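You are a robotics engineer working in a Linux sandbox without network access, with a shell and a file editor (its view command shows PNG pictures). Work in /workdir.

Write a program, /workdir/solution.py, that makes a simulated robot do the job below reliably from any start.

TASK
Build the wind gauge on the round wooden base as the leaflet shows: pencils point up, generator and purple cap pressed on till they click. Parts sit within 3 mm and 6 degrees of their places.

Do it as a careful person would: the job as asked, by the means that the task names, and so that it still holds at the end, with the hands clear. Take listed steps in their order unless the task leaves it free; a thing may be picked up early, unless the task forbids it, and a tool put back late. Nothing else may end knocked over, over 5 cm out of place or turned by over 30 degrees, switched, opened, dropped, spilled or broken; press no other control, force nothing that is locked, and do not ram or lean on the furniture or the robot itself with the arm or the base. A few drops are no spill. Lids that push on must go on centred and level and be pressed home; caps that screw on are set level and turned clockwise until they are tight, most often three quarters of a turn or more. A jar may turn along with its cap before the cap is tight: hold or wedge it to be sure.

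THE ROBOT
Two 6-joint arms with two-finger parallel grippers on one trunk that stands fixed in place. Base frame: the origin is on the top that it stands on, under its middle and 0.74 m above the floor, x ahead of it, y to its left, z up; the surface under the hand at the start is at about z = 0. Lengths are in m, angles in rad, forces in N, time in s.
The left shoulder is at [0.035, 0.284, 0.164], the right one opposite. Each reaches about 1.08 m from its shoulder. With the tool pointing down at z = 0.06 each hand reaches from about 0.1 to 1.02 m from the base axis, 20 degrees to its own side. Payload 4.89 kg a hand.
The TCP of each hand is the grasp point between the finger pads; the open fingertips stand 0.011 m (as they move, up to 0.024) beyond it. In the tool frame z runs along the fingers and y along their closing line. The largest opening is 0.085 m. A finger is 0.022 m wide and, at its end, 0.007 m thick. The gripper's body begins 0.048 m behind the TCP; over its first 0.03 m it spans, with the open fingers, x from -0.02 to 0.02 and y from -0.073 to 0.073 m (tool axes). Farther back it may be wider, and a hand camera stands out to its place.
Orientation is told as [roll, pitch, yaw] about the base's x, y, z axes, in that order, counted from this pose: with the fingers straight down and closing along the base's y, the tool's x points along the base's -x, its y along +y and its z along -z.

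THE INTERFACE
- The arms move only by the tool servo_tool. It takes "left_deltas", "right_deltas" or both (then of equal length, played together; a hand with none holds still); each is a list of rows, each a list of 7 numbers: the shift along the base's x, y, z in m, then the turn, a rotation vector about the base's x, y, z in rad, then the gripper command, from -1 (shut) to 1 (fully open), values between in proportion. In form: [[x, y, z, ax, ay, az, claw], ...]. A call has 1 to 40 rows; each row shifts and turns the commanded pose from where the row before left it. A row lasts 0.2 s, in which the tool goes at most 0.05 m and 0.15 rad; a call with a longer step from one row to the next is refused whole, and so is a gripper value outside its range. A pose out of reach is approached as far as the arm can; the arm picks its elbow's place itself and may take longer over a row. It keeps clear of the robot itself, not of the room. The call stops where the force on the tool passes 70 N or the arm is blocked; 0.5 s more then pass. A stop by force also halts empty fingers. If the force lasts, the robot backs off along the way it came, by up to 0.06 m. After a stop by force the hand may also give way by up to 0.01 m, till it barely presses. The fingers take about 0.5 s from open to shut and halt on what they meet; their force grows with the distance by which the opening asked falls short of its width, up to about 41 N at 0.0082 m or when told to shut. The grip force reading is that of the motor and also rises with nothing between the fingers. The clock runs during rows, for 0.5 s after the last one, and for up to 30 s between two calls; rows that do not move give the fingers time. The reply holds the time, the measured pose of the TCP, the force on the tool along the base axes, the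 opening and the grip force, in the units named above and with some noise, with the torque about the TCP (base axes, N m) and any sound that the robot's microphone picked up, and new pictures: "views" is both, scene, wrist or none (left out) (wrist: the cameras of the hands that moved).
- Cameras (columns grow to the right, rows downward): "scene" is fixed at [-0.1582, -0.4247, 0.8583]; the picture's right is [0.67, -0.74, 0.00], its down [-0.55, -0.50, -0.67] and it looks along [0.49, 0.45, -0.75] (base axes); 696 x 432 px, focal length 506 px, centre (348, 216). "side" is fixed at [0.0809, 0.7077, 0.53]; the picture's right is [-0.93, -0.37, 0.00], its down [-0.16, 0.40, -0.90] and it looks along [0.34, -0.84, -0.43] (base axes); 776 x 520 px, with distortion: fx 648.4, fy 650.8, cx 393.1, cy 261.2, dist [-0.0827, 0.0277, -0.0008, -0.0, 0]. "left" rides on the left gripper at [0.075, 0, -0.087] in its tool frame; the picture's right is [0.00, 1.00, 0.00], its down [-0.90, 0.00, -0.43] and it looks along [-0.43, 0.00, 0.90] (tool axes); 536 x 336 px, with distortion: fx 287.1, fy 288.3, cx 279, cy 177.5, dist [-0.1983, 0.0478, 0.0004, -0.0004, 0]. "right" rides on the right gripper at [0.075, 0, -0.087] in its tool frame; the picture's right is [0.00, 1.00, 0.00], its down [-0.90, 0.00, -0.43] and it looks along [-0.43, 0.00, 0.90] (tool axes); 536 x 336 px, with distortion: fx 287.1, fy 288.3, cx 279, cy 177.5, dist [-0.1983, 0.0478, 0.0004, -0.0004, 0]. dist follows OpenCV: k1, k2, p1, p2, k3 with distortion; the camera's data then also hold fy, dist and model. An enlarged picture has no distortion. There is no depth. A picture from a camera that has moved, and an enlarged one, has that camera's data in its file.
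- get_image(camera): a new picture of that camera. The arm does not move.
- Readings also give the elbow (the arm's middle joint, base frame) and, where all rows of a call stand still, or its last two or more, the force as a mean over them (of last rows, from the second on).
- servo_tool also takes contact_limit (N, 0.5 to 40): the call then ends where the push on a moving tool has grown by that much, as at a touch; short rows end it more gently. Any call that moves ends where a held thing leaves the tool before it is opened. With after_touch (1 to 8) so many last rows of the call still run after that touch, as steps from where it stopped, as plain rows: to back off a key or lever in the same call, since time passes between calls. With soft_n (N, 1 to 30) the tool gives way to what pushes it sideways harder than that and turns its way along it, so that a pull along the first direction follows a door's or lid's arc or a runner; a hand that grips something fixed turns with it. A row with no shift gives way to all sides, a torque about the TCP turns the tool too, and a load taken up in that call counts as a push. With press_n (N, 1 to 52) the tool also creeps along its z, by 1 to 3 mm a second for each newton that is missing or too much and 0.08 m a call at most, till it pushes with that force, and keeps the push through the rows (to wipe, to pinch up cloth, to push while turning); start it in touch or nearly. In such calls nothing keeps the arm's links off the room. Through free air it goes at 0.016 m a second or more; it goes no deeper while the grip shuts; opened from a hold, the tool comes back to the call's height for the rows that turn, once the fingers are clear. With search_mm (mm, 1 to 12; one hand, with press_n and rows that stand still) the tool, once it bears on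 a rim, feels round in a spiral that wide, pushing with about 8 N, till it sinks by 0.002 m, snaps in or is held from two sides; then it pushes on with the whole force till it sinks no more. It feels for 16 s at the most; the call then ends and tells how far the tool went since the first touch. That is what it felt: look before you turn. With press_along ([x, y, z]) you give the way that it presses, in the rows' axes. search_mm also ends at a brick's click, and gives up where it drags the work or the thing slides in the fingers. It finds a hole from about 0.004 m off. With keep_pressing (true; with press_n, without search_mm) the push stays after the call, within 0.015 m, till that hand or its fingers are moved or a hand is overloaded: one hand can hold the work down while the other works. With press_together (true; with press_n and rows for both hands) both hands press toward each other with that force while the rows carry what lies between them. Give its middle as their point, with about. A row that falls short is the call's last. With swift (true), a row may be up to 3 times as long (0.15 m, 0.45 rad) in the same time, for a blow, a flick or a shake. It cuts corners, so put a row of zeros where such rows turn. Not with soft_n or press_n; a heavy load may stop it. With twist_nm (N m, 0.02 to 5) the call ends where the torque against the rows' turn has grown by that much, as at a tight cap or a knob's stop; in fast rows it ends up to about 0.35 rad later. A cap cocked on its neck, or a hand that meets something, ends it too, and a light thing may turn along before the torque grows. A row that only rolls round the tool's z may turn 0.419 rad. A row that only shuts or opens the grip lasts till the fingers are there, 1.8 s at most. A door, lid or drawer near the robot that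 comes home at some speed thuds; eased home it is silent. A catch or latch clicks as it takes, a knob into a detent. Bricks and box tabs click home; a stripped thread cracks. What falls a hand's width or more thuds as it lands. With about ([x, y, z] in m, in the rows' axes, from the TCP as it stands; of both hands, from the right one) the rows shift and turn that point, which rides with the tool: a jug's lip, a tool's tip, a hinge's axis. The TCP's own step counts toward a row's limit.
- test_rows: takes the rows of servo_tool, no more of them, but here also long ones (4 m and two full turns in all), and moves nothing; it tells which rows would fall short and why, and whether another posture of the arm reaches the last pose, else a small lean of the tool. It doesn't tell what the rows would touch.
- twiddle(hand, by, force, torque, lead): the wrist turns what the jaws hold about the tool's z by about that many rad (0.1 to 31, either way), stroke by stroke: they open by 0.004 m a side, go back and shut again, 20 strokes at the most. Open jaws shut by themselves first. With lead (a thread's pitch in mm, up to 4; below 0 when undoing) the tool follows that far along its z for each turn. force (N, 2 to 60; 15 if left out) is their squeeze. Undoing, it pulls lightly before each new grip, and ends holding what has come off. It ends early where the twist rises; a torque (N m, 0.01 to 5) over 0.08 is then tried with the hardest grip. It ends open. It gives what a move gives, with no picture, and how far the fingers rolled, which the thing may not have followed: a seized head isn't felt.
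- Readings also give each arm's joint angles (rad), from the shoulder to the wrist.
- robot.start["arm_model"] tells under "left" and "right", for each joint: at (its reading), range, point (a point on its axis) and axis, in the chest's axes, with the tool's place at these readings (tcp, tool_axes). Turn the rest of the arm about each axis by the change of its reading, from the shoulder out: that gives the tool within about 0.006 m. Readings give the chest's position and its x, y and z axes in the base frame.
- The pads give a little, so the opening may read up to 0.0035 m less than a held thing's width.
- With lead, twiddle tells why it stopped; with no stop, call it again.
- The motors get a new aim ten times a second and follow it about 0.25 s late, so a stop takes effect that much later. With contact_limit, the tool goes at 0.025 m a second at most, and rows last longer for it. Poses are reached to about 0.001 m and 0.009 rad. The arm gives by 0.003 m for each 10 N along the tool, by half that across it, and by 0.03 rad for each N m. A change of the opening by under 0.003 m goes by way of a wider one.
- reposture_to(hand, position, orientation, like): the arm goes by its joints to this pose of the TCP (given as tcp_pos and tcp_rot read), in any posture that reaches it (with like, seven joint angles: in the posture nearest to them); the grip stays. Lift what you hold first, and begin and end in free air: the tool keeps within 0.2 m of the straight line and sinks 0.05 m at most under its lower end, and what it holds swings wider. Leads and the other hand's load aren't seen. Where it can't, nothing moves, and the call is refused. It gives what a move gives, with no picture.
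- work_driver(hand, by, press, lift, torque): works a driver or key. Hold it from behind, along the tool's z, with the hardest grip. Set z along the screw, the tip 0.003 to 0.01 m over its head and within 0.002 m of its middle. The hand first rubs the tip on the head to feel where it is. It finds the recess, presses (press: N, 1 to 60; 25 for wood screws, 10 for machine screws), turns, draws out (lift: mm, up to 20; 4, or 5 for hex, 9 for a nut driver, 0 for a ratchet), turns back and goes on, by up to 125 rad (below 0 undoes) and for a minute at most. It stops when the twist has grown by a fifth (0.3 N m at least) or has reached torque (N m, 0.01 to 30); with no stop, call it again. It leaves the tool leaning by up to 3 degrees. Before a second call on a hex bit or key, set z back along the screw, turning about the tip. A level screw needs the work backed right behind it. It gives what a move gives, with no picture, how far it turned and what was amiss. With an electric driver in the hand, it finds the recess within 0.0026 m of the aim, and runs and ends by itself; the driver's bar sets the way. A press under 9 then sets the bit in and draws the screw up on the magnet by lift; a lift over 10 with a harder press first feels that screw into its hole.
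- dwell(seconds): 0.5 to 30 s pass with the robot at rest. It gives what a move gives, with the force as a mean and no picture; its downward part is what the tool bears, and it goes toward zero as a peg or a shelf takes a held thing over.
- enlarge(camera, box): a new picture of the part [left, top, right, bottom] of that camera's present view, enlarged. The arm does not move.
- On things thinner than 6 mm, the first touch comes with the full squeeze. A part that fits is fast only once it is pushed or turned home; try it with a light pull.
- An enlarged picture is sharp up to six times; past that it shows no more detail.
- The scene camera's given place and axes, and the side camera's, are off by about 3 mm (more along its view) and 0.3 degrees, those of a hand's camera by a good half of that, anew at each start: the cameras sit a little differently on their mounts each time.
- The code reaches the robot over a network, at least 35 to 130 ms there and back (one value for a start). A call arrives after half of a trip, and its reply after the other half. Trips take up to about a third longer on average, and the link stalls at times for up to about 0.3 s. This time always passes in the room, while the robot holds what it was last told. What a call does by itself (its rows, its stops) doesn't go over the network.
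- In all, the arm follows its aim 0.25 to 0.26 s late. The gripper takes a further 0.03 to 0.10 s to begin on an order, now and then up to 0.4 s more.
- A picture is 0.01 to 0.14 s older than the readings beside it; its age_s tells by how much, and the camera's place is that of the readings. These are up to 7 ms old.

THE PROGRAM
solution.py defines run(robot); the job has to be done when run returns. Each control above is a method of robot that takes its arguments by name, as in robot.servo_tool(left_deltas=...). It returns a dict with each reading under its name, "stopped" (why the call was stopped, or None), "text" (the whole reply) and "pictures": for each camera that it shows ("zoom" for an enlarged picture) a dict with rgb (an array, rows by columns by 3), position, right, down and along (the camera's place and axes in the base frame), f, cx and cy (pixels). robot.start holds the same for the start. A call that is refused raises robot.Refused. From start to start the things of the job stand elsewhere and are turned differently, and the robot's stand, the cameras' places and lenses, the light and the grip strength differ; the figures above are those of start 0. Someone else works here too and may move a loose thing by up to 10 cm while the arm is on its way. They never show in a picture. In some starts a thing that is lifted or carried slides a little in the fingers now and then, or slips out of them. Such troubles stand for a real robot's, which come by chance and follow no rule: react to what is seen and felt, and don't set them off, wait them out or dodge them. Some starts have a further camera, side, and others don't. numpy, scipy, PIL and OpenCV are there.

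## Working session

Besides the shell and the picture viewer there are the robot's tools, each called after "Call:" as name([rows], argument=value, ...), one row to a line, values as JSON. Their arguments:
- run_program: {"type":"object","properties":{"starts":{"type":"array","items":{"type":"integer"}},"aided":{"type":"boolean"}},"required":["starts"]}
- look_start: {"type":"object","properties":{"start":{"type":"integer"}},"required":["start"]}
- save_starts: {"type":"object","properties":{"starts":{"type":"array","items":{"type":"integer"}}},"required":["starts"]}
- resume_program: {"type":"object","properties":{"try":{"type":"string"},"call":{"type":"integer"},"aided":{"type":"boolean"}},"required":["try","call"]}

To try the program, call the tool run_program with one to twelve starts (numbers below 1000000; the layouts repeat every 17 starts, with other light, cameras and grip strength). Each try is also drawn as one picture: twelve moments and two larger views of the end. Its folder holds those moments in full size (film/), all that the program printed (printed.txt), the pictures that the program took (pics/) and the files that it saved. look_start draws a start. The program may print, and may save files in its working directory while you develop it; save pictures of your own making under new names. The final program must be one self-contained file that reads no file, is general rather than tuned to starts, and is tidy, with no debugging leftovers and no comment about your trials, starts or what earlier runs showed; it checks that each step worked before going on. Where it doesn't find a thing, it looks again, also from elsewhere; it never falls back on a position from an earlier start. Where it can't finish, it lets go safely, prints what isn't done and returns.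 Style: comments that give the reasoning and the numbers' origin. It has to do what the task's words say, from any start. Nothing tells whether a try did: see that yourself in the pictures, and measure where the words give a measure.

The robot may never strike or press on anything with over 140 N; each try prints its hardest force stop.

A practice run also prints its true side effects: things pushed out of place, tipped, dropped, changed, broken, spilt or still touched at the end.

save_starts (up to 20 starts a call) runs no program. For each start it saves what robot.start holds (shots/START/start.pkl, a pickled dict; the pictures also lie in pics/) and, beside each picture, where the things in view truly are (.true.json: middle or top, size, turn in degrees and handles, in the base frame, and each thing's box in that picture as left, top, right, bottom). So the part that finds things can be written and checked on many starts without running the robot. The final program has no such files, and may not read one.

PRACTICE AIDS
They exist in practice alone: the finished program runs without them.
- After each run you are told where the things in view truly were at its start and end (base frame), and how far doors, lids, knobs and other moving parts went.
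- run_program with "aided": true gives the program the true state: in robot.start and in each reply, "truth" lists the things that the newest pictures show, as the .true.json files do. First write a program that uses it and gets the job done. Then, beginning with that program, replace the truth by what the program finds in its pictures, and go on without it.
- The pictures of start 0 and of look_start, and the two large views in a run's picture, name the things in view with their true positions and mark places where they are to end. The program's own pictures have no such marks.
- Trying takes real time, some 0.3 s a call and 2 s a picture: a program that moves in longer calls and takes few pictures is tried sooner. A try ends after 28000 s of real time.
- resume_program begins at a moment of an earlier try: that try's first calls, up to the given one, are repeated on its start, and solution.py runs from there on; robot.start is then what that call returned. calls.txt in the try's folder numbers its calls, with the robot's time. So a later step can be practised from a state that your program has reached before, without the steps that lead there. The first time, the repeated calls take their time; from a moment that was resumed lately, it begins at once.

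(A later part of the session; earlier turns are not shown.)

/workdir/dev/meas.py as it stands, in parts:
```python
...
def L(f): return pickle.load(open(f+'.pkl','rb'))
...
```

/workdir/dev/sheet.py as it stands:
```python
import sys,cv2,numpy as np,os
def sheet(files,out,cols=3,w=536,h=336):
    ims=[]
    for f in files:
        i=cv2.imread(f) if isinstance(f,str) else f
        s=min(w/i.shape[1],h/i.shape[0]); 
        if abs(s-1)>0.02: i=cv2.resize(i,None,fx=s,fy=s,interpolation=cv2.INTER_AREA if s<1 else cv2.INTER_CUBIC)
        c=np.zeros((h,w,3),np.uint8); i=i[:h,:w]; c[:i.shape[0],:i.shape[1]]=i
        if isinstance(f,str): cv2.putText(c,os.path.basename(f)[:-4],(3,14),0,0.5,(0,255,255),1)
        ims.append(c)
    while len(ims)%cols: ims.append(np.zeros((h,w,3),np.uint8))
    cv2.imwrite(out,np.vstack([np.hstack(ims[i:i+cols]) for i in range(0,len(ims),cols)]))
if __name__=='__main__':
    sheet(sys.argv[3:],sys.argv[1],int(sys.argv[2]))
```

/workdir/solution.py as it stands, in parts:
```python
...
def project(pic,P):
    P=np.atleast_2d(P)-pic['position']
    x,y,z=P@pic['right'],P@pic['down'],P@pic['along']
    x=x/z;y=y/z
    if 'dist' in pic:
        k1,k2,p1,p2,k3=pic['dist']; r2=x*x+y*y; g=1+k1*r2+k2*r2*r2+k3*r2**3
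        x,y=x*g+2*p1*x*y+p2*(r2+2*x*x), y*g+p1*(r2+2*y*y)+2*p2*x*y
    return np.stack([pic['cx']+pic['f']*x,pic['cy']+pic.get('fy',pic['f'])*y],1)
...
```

View /workdir/pics/a.png

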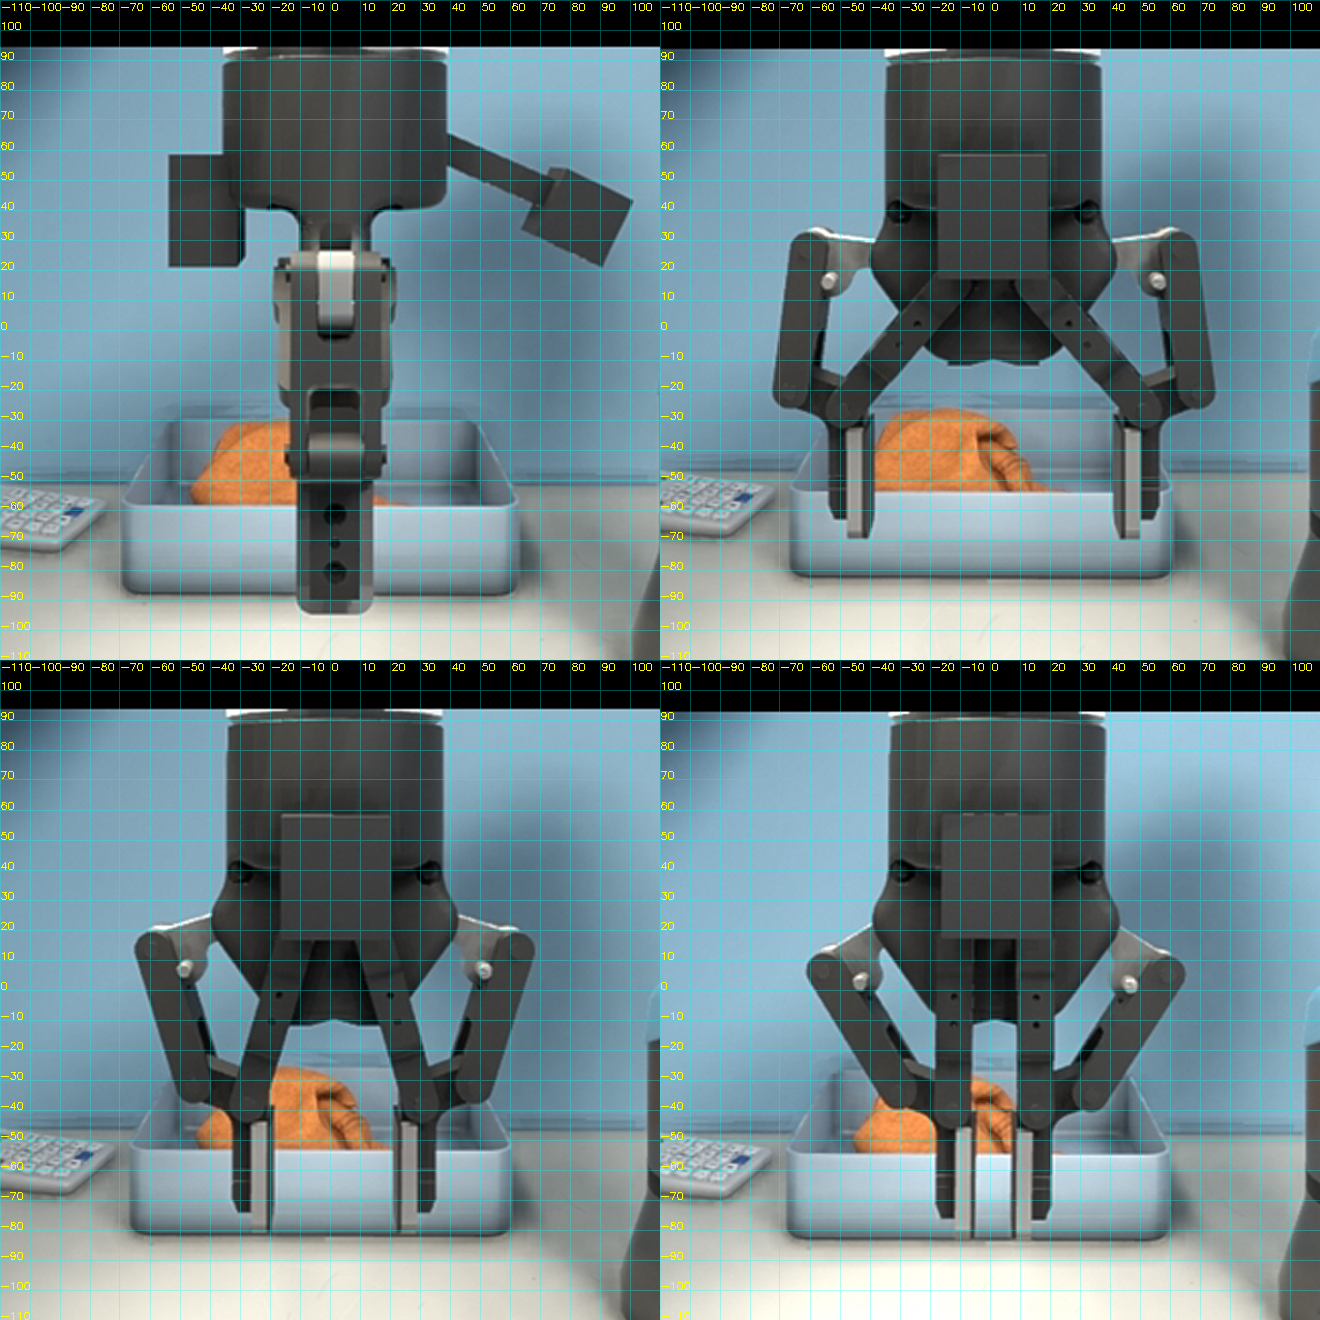

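```bash
mkdir -p /workdir/src; cd /workdir; cat > src/10_head.py <<'E'
"""Build the wind gauge of the leaflet with two arms and their hand cameras.

Every part is modelled as a solid. The program finds the parts by matching the solids' edges
to enlarged pictures, plans each grip and path against a model of the room, measures how a
part sits in the fingers, lowers it into place under force control and then checks by eye
that it is where the leaflet wants it. A step that fails is tried again from a new look.

Lengths are in metres, except in the outlines of solids, which are in millimetres.
A pose is a 4 x 4 matrix.
"""
import itertools
from functools import cached_property, lru_cache

import cv2
import numpy as np
from scipy.spatial.transform import Rotation

MM = 0.001
DEG = np.pi / 180
X, Y, Z = np.eye(3)
HANDS = ("left", "right")


class Setback(Exception):
    """A step did not work out, but may be tried again."""


# --------------------------------------------------------------------------------------------
# Poses

def frame(rotation=np.eye(3), origin=(0, 0, 0)):
    pose = np.eye(4)
    pose[:3, :3], pose[:3, 3] = rotation, origin
    return pose


def shift(x=0.0, y=0.0, z=0.0):
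    return frame(origin=(x, y, z))


def turn(axis, angle=1.0):
    return frame(Rotation.from_rotvec(np.multiply(axis, angle)).as_matrix())


def inverse(pose):
    return frame(pose[:3, :3].T, -pose[:3, :3].T @ pose[:3, 3])


def carry(pose, points):
    return np.asarray(points) @ pose[:3, :3].T + pose[:3, 3]


def length(vectors):
    return np.sqrt(np.einsum("...i,...i", vectors, vectors))


def unit(vectors):
    vectors = np.asarray(vectors, float)
    return vectors / np.maximum(length(vectors), 1e-12)[..., None]


def angle_between(a, b):
    return np.arccos(np.clip(unit(a) @ unit(b), -1, 1))


def heading(vector):
    return np.arctan2(vector[1], vector[0])


def swing(a, b):
    """The shortest turn that takes direction a to direction b."""
    axis = np.cross(a, b)
    if length(axis) < 1e-9:
        axis = np.cross(a, X if abs(unit(a)[0]) < 0.9 else Y)
    return turn(unit(axis), angle_between(a, b))


def difference(start, end):
    """The shift and the rotation vector, both in the base's axes, from one pose to another."""
    twist = Rotation.from_matrix(end[:3, :3] @ start[:3, :3].T).as_rotvec()
    return np.r_[end[:3, 3] - start[:3, 3], twist]


def moved(pose, step):
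    """The pose after a shift, or after a step as difference() gives it."""
    rotation = turn(step[3:])[:3, :3] @ pose[:3, :3] if len(step) == 6 else pose[:3, :3]
    return frame(rotation, pose[:3, 3] + step[:3])


def box_distance(offsets, half):
    """Signed distance to boxes of the given half sizes, from offsets to their middles."""
    beyond = np.abs(offsets) - half
    return length(np.maximum(beyond, 0)) + np.minimum(beyond.max(-1), 0)


E
cat > src/20_shapes.py <<'E'
# --------------------------------------------------------------------------------------------
# Solids

def arc(radius, first, last, centre=(0, 0), step=6):
    """Points on a circle between two angles, in degrees."""
    angles = np.linspace(first, last, int(abs(last - first) / step) + 2) * DEG
    return list(np.add(centre, radius * np.c_[np.cos(angles), np.sin(angles)]))


def rectangle(x0, x1, y0, y1):
    return [(x0, y0), (x1, y0), (x1, y1), (x0, y1)]


def repeated(points, times):
    """A piece of outline, repeated round the origin."""
    turns = [turn(Z, 2 * np.pi * i / times)[:2, :2] for i in range(times)]
    return [rotation @ point for rotation in turns for point in points]


class Solid:
    """Outlines swept along z over a span (a prism) or, without a span, round z (as on a lathe).

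    An outline runs anticlockwise round the material, so clockwise round a hole.
    """
    CELL = 0.1 * MM     # of the map of depths
    SPACING = 1.0 * MM  # of the points on edges and faces
    SHARP = 20 * DEG    # a lesser bend in an outline is part of a curve

    def __init__(self, outlines, span=None, place=np.eye(4)):
        self.outlines = [np.array(outline, float) * MM for outline in outlines]
        self.span = None if span is None else np.array(span) * MM
        self.place, self.unplace = place, inverse(place)
        self.map_depths()
        self.sheets, creases = [], []
        for outline in self.outlines:
            creases += self.sweep_outline(outline)
        self.creases = self.placed(*map(np.concatenate, zip(*creases)))

    def placed(self, points, *directions):
        return [carry(self.place, points)] + [d @ self.place[:3, :3].T for d in directions]

    def map_depths(self):
        corners = np.concatenate(self.outlines)
        self.low = corners.min(0) - MM
        mask = np.zeros(np.ceil((corners.max(0) + MM - self.low) / self.CELL).astype(int)[::-1],
                        np.uint8)
        cv2.fillPoly(mask, [np.int32((outline - self.low) / self.CELL * 16)
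                            for outline in self.outlines], 1, shift=4)
        if self.span is None:  # the axis is no surface
            axis = max(0, round(-self.low[0] / self.CELL))
            mask[:, :axis] = mask[:, axis + 1:axis + 2]
        self.depths = cv2.distanceTransform(mask, cv2.DIST_L2, 5) * self.CELL

    def depth(self, points):
        """How far the points lie inside the solid; zero outside."""
        local = carry(self.unplace, points)
        if self.span is None:
            a, b = np.hypot(local[..., 0], local[..., 1]), local[..., 2]
        else:
            a, b = local[..., 0], local[..., 1]
        rows, columns = self.depths.shape
        depth = self.depths[np.clip((b - self.low[1]) / self.CELL + 0.5, 0, rows - 1).astype(int),
                            np.clip((a - self.low[0]) / self.CELL + 0.5, 0, columns - 1).astype(int)]
        if self.span is not None:
            ends = np.minimum(local[..., 2] - self.span[0], self.span[1] - local[..., 2])
            depth = np.clip(ends, 0, depth)
        return depth

    def sweep(self, points, normals, count):
        """Points, normals and the sweep's direction, each as an array [point, station, 3]."""
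        a, b, na, nb = (v[:, None] + np.zeros(count) for v in (*points.T, *normals.T))
        if self.span is None:
            angles = (np.arange(count) + 0.5) * 2 * np.pi / count
            cos, sin = np.cos(angles) + 0 * a, np.sin(angles) + 0 * a
            swept = (a * cos, a * sin, b), (na * cos, na * sin, nb), (-sin, cos, 0 * a)
        else:
            heights = self.span[0] + (np.arange(count) + 0.5) / count * np.ptp(self.span)
            swept = (a, b, heights + 0 * a), (na, nb, 0 * a), (0 * a, 0 * a, 1 + 0 * a)
        return [np.stack(v, -1) for v in swept]

    def sweep_outline(self, outline):
        """Keep the outline's surface; return its creases as points, normals and tangents."""
        sides = np.roll(outline, -1, 0) - outline
        outward = unit(sides[:, ::-1] * (1, -1))
        before = np.roll(outward, 1, 0)
        sharp = np.sum(outward * before, 1) < np.cos(self.SHARP)
        counts = np.ceil(length(sides) / self.SPACING - 0.01).astype(int)
        side = np.repeat(np.arange(len(sides)), counts)
        share = np.concatenate([(np.arange(n) + 0.5) / n for n in counts])
        points, normals = outline[side] + share[:, None] * sides[side], outward[side]
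        following = np.roll(side, -1)
        smooth = (following == side) | ~sharp[following]

        def stations(radius):
            way = 2 * np.pi * radius if self.span is None else np.ptp(self.span)
            return int(np.ceil(way / self.SPACING))

        count = max(stations(outline[:, 0].max()), 48 if self.span is None else 1)
        self.sheets.append((*self.placed(*self.sweep(points, normals, count)[:2]), smooth))
        creases = []
        for corner, normal in zip(outline[sharp], unit(outward + before)[sharp]):
            if stations(corner[0]) > 0:
                creases.append([v[0] for v in self.sweep(corner[None], normal[None],
                                                         stations(corner[0]))])
        for height, facing in zip(() if self.span is None else self.span, (-1, 1)):
            ones = np.ones(len(points))
            creases.append([np.c_[points, height * ones], unit(np.c_[normals, facing * ones]),
                            np.c_[-normals[:, 1], normals[:, 0], 0 * ones]])
        return creases

    def contours(self, eye):
        """Where the curved faces turn away from the eye: points, normals and tangents."""
        found = []
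        for points, normals, smooth in self.sheets:
            facing = np.einsum("ijk,ijk->ij", normals, eye - points)
            for axis, allowed in ((0, smooth[:, None]), (1, self.span is None)):
                i, j = np.nonzero((facing * np.roll(facing, -1, axis) < 0) & allowed)
                k, m = (i + 1 - axis) % facing.shape[0], (j + axis) % facing.shape[1]
                share = (facing[i, j] / (facing[i, j] - facing[k, m]))[:, None]
                found.append([v[i, j] + share * (v[k, m] - v[i, j]) for v in (points, normals)])
        points, normals = map(np.concatenate, zip(*found))
        return points, unit(normals), unit(np.cross(normals, eye - points))

    def surface(self):
        """Points and normals all over the solid."""
        found = [(p.reshape(-1, 3), n.reshape(-1, 3)) for p, n, _ in self.sheets]
        found.append(self.creases[:2])
        if self.span is not None:
            step = round(self.SPACING / self.CELL)
            flat = np.argwhere(self.depths[::step, ::step])[:, ::-1] * self.SPACING + self.low
            for height, facing in zip(self.span, (-1, 1)):
                found.append(self.placed(np.c_[flat, np.full(len(flat), height)],
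                                         np.tile(facing * Z, (len(flat), 1))))
        return map(np.concatenate, zip(*found))


class Shape:
    """A union of solids."""

    def __init__(self, *solids):
        self.solids = solids
        points, normals = map(np.concatenate, zip(*(solid.surface() for solid in solids)))
        outside = ~self.holds(points + 0.3 * MM * normals)
        points, normals = points[outside], normals[outside]
        self.low, self.high = points.min(0), points.max(0)
        self.middle, self.half = (self.low + self.high) / 2, (self.high - self.low) / 2
        _, spread = np.unique(np.round(points / (1.5 * MM)), axis=0, return_index=True)
        self.points, self.normals = points[spread], normals[spread]
        creases = [np.concatenate(v) for v in zip(*(solid.creases for solid in solids))]
        # Where two solids join, a crease of one lies within a face of the other and doesn't show.
        side = np.cross(creases[1], creases[2])
        buried = sum(self.holds(creases[0] + 0.25 * MM * (creases[1] + 2 * sign * side), 0)
                     .astype(int) for sign in (-1, 0, 1))
        self.creases = [v[(buried == 0) | (buried == 2)] for v in creases]

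    def holds(self, points, margin=0.15 * MM):
        return np.any([solid.depth(points) > margin for solid in self.solids], 0)

    def hides(self, points, eye):
        """Which of the points the shape hides from the eye, by steps along the lines of sight."""
        ways = unit(eye - points)
        ways[ways == 0] = 1e-12
        ends = (np.stack([self.low, self.high])[:, None] - points) / ways
        enter, leave = np.maximum(ends.min(0).max(1), 0), ends.max(0).min(1)
        counts = np.maximum((leave - enter) / (0.7 * MM), 0).astype(int)
        ray = np.repeat(np.arange(len(points)), counts)
        steps = np.arange(len(ray)) - np.repeat(np.cumsum(counts) - counts, counts) + 0.5
        samples = points[ray] + (enter[ray] + 0.7 * MM * steps)[:, None] * ways[ray]
        return np.bincount(ray, self.holds(samples), len(points)) > 0

    def edges(self, eye):
        """The edges that show from the eye, as points, normals and tangents."""
        found = [self.creases] + [solid.contours(eye) for solid in self.solids]
        points, normals, tangents = map(np.concatenate, zip(*found))
        shown = length(np.cross(tangents, unit(eye - points))) > 0.35  # not seen end-on
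        shown[shown] = ~self.hides((points + 0.1 * MM * normals)[shown], eye)
        return points[shown], normals[shown], tangents[shown]


def lathe(profile, place=np.eye(4)):
    return Solid([profile], None, place)


def prism(outline, z0, z1, place=np.eye(4), holes=()):
    return Solid([outline, *(hole[::-1] for hole in holes)], (z0, z1), place)


def circle(radius, centre=(0, 0)):
    return arc(radius, 0, 360, centre, step=12)[:-1]


E
cat > src/40_arms.py <<'E'
# --------------------------------------------------------------------------------------------
# The robot's geometry

TOOL_DOWN = np.diag([-1.0, 1, -1])  # the tool's axes at roll = pitch = yaw = 0
FULL_OPENING = 0.085


def tip_reach(opening):
    """How far the fingertips stand beyond the TCP.

    The fingers swing on links 57.5 mm long; that gives the 11 to 24 mm of the robot's notes.
    """
    return np.sqrt(0.0575 ** 2 - (opening / 2 - 0.0057) ** 2) - 0.033


def gripper_boxes(opening):
    """The hand as boxes (middles, half sizes) in the tool frame, for y >= 0; the pad comes first.

    The sizes are from the robot's notes and from pictures that one hand took of the other.
    """
    y, z = opening / 2 / MM, tip_reach(opening) / MM
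    limits = MM * np.array([
        (-11, 11, y, y + 7, z - 38, z),                    # pad
        (-8, 8, y + 6, y + 14, z - 38, z - 6),             # its backing
        (-15, 15, y, y + 20, z - 48, z - 33),              # knuckle
        (-20, 20, y + 1, y + 34, z - 58, z - 41),          # links
        (-20, 20, y + 1, max(55, y + 34), -50, z - 58),
        (-20, 20, -1, max(68, y + 31), -100, -48),         # palm and cranks
        (-38, 38, -1, 38, -150, -100),                     # body
        (-55, -30, -1, 17, -119, -80),                     # connector
        (63, 101, -1, 16, -115, -80),                      # camera
        (38, 70, -1, 5, -126, -100)])                      # its stalk
    return (limits[:, ::2] + limits[:, 1::2]) / 2, (limits[:, 1::2] - limits[:, ::2]) / 2


def gripper_distance(points, opening):
    """The distance of points in the tool frame to the hand."""
    middles, halves = gripper_boxes(opening)
    folded = np.array(points)
    folded[..., 1] = np.abs(folded[..., 1])
    return box_distance(folded[..., None, :] - middles, halves).min(-1)


@lru_cache(None)
def gripper_points(opening):
    """Points along the edges of the hand's boxes, in the tool frame."""
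    grid = np.array(list(itertools.product(np.linspace(-1, 1, 9), repeat=3)))
    wires = grid[np.sum(np.abs(grid) == 1, 1) >= 2]
    points = np.concatenate([middle + half * wires for middle, half in zip(*gripper_boxes(opening))])
    return np.r_[points, points * (1, -1, 1)]


class Arm:
    """Kinematics of one arm, and a chain of balls that wraps it.

    The lengths are those of robot.start["arm_model"]. The left arm is the mirror image of the
    right one, so all is worked out for a right arm and mirrored. The joint that never moves
    is left out.
    """
    UPPER, FORE, SIDE, WRIST, TOOL = 0.425, 0.392, 0.134, 0.1, 0.242
    # Within the joints' ranges; the fifth keeps 22 degrees from where the wrist's axes line up.
    LIMITS = np.array([(-2.8, 2.8), (-1.5, 1.8), (0.3, 2.8), (-1.0, 4.6), (0.38, 2.76), (-3.0, 3.0)])
    HAND_BALLS = np.array([(0, 0, -0.242, 0.044), (0, 0, -0.27, 0.042), (0, 0, -0.205, 0.042),
                           (0, 0, -0.165, 0.042), (0, 0, -0.122, 0.044), (-0.04, 0, -0.1, 0.028),
                           (0.083, 0, -0.098, 0.025), (0, 0.04, -0.07, 0.035),
                           (0, -0.04, -0.07, 0.035), (0, 0.025, -0.03, 0.03),
                           (0, -0.025, -0.03, 0.03), (0, 0.018, 0.006, 0.022),
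                           (0, -0.018, 0.006, 0.022)])
    COLUMN = slice(0, 4)          # the balls of the base, which stay put
    INNER = slice(0, 14)          # base, shoulder and upper arm
    FOREARM = slice(18, 25)
    OUTER = slice(26, None)       # wrist and hand
    HAND = slice(-9, None)

    def __init__(self, start, hand):
        self.base = np.add(start["arm_model"][hand]["point"][0], start["chest position"])
        self.mirror = np.array([1, -1 if hand == "left" else 1, 1])

    def joints(self, poses):
        """The joint angles for tool poses, elbow up; NaN where there are none within limits."""
        poses = np.reshape(poses, (-1, 4, 4))
        axes = poses[:, :3, :3] * self.mirror * self.mirror[:, None]
        wrist = (poses[:, :3, 3] - self.base) * self.mirror - self.TOOL * axes[:, :, 2]
        with np.errstate(invalid="ignore"):
            radius = np.hypot(wrist[:, 0], wrist[:, 1])
            pan = np.arctan2(wrist[:, 1], wrist[:, 0]) - np.arcsin(self.SIDE / radius)
            rest = Rotation.from_rotvec(np.nan_to_num(-pan)[:, None] * Z).as_matrix() @ axes @ TOOL_DOWN
            pitch = np.arctan2(rest[:, 0, 2], rest[:, 2, 2])
            ahead = np.sqrt(radius ** 2 - self.SIDE ** 2) - self.WRIST * np.cos(pitch)
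            up = wrist[:, 2] + self.WRIST * np.sin(pitch)
            elbow = np.arccos((ahead ** 2 + up ** 2 - self.UPPER ** 2 - self.FORE ** 2)
                              / (2 * self.UPPER * self.FORE))
            lift = np.arctan2(ahead, up) - np.arctan2(self.FORE * np.sin(elbow),
                                                      self.UPPER + self.FORE * np.cos(elbow))
            joints = np.c_[pan, lift, elbow, lift + elbow - pitch,
                           np.arccos(np.clip(-rest[:, 1, 2], -1, 1)),
                           -np.arctan2(rest[:, 1, 0], rest[:, 1, 1])]
        joints[~np.all((joints > self.LIMITS[:, 0]) & (joints < self.LIMITS[:, 1]), 1)] = np.nan
        return joints

    def skeleton(self, joints):
        """Tool poses; and elbow, first wrist joint, the link after it and the arm plane's normal."""
        pan, lift, elbow, bend, tilt, roll = np.reshape(joints, (-1, 6)).T
        pitch = lift + elbow - bend
        ahead = np.c_[np.cos(pan), np.sin(pan), 0 * pan]
        side = np.cross(Z, ahead) * self.mirror

        def link(angle):
            return (np.sin(angle)[:, None] * ahead + np.cos(angle)[:, None] * Z) * self.mirror

        middle = self.base + self.UPPER * link(lift)
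        wrist = middle + self.FORE * link(lift + elbow)
        onward = link(pitch + np.pi / 2)
        axes = (Rotation.from_rotvec(pan[:, None] * Z)
                * Rotation.from_euler("YXZ", np.c_[pitch, np.pi / 2 - tilt, -roll])).as_matrix()
        poses = np.tile(np.eye(4), (len(pan), 1, 1))
        poses[:, :3, :3] = axes @ TOOL_DOWN * self.mirror * self.mirror[:, None]
        poses[:, :3, 3] = wrist + self.SIDE * side + self.WRIST * onward + self.TOOL * poses[:, :3, 2]
        return poses, middle, wrist, onward, side

    def tool(self, joints):
        return self.skeleton(joints)[0]

    def balls(self, joints):
        """Centres [posture, ball, 3] and radii of the balls round the arm."""
        poses, elbow, wrist, onward, side = self.skeleton(joints)
        base = self.base + 0 * side
        chain = [(base - 0.13 * Z, 0.078)] + [(base + z * Z, 0.068) for z in (-0.07, -0.02, 0.025)]
        chain += [(base + s * side, 0.066) for s in (0.06, 0.11, 0.155)]
        chain += [(base + 0.138 * side + s * (elbow - base), 0.06 if s < 0.2 else 0.054)
                  for s in np.arange(1, 8) / 8]
        chain += [(elbow + s * side, 0.066) for s in (0.155, 0.1, 0.05, 0.007)]
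        chain += [(elbow + 0.007 * side + s * (wrist - elbow), 0.047) for s in np.arange(1, 8) / 8]
        chain += [(wrist + s * side, 0.045) for s in (-0.015, 0.03, 0.08, 0.134)]
        chain += [(wrist + self.SIDE * side + s * onward, 0.044) for s in (-0.022, 0.05)]
        hand = np.einsum("nij,kj->nki", poses[:, :3, :3], self.HAND_BALLS[:, :3]) + poses[:, None, :3, 3]
        centres, radii = zip(*chain)
        return np.concatenate([np.stack(centres, 1), hand], 1), np.r_[radii, self.HAND_BALLS[:, 3]]

    def own_clearance(self, centres, radii):
        """How far wrist and hand keep from the rest of their own arm."""
        pairs = (self.OUTER, self.INNER), (self.HAND, self.FOREARM)
        return np.min([ball_gap((centres[:, a], radii[a]), (centres[:, b], radii[b]))
                       for a, b in pairs], 0)


def ball_gap(one, other):
    """The least gap between two sets of balls, for each posture."""
    apart = length(one[0][:, :, None] - other[0][:, None])
    return (apart - one[1][:, None] - other[1]).min((1, 2))


E
cat > dev/build.sh <<'E'
#!/bin/bash
# usage: build.sh [dev tail]  -> solution.py ; also lib.py (importable)
cd /workdir; cat src/*.py > dev/lib.py
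if [ -n "$1" ]; then cat src/*.py "$@" > solution.py; else cat src/*.py > solution.py; fi
E
chmod +x dev/build.sh; cat src/*.py > dev/lib.py; python3 - <<'E'
import sys,pickle; sys.path.insert(0,'/workdir/dev')
from lib import *
import meas
np.set_printoptions(precision=3,suppress=True,linewidth=200)
st=pickle.load(open('shots/0/start.pkl','rb'))
ims=[]
for z in [meas.L('runs/006_start0/side'),meas.L('runs/006_start0/scene')]+[dict(pickle.load(open(f'shots/{s}/start.pkl','rb'))['pictures'][c],read=pickle.load(open(f'shots/{s}/start.pkl','rb'))) for s,c in((6,'side'),(10,'scene'))]:
  im=z['rgb'][:,:,::-1].copy()
  for h in HANDS:
    a=Arm(st,h); r=z['read']; T=frame(Rotation.from_euler('xyz',r[h+'_tcp_rot']).as_matrix()@TOOL_DOWN,r[h+'_tcp_pos'])
    q=a.joints(T); print(q[0],np.delete(r[h+'_joint angles'],2),np.abs(a.tool(q)[0]-T).max())
    c,rad=a.balls(q); print(len(rad),a.own_clearance(c,rad))
    for p,ra in zip(c[0],rad):
        d=(p-z['position'])@z['along']
        if d>0.1: cv2.circle(im,tuple(int(v) for v in meas.project(z,p)[0]),int(z['f']*ra/d),(0,255,255),1)
  ims.append(im)
meas.sheet(ims,'pics/a.png',2,700,450)
E
```

```text
[-0.085 -0.565  2.207  1.466  0.461 -1.765] [-0.086 -0.567  2.208  1.468  0.461 -1.765] 3.3306690738754696e-16
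44 [0.191]
[ 0.5   -0.227  2.098  1.878  1.572 -1.066] [ 0.499 -0.227  2.098  1.878  1.573 -1.066] 2.220446049250313e-16
44 [0.127]
[-0.085 -0.565  2.207  1.466  0.461 -1.765] [-0.086 -0.567  2.208  1.468  0.461 -1.765] 3.3306690738754696e-16
44 [0.191]
[ 0.5   -0.227  2.098  1.878  1.572 -1.066] [ 0.499 -0.227  2.098  1.878  1.573 -1.066] 2.220446049250313e-16
44 [0.127]
[-1.287 -0.194  1.798  1.605  1.571 -1.287] [-1.288 -0.194  1.799  1.606  1.571 -1.288] 1.1102230246251565e-16
44 [0.126]
[0.713 0.132 1.502 1.635 1.571 0.713] [0.712 0.133 1.503 1.635 1.571 0.712] 1.1102230246251565e-16
44 [0.14]
[-1.282 -0.183  1.795  1.612  1.571 -1.282] [-1.283 -0.183  1.796  1.613  1.571 -1.283] 1.1102230246251565e-16
44 [0.126]
[0.68  0.337 1.251 1.588 1.571 0.68 ] [0.679 0.337 1.251 1.588 1.571 0.679] 5.551115123125783e-17
44 [0.139]
```

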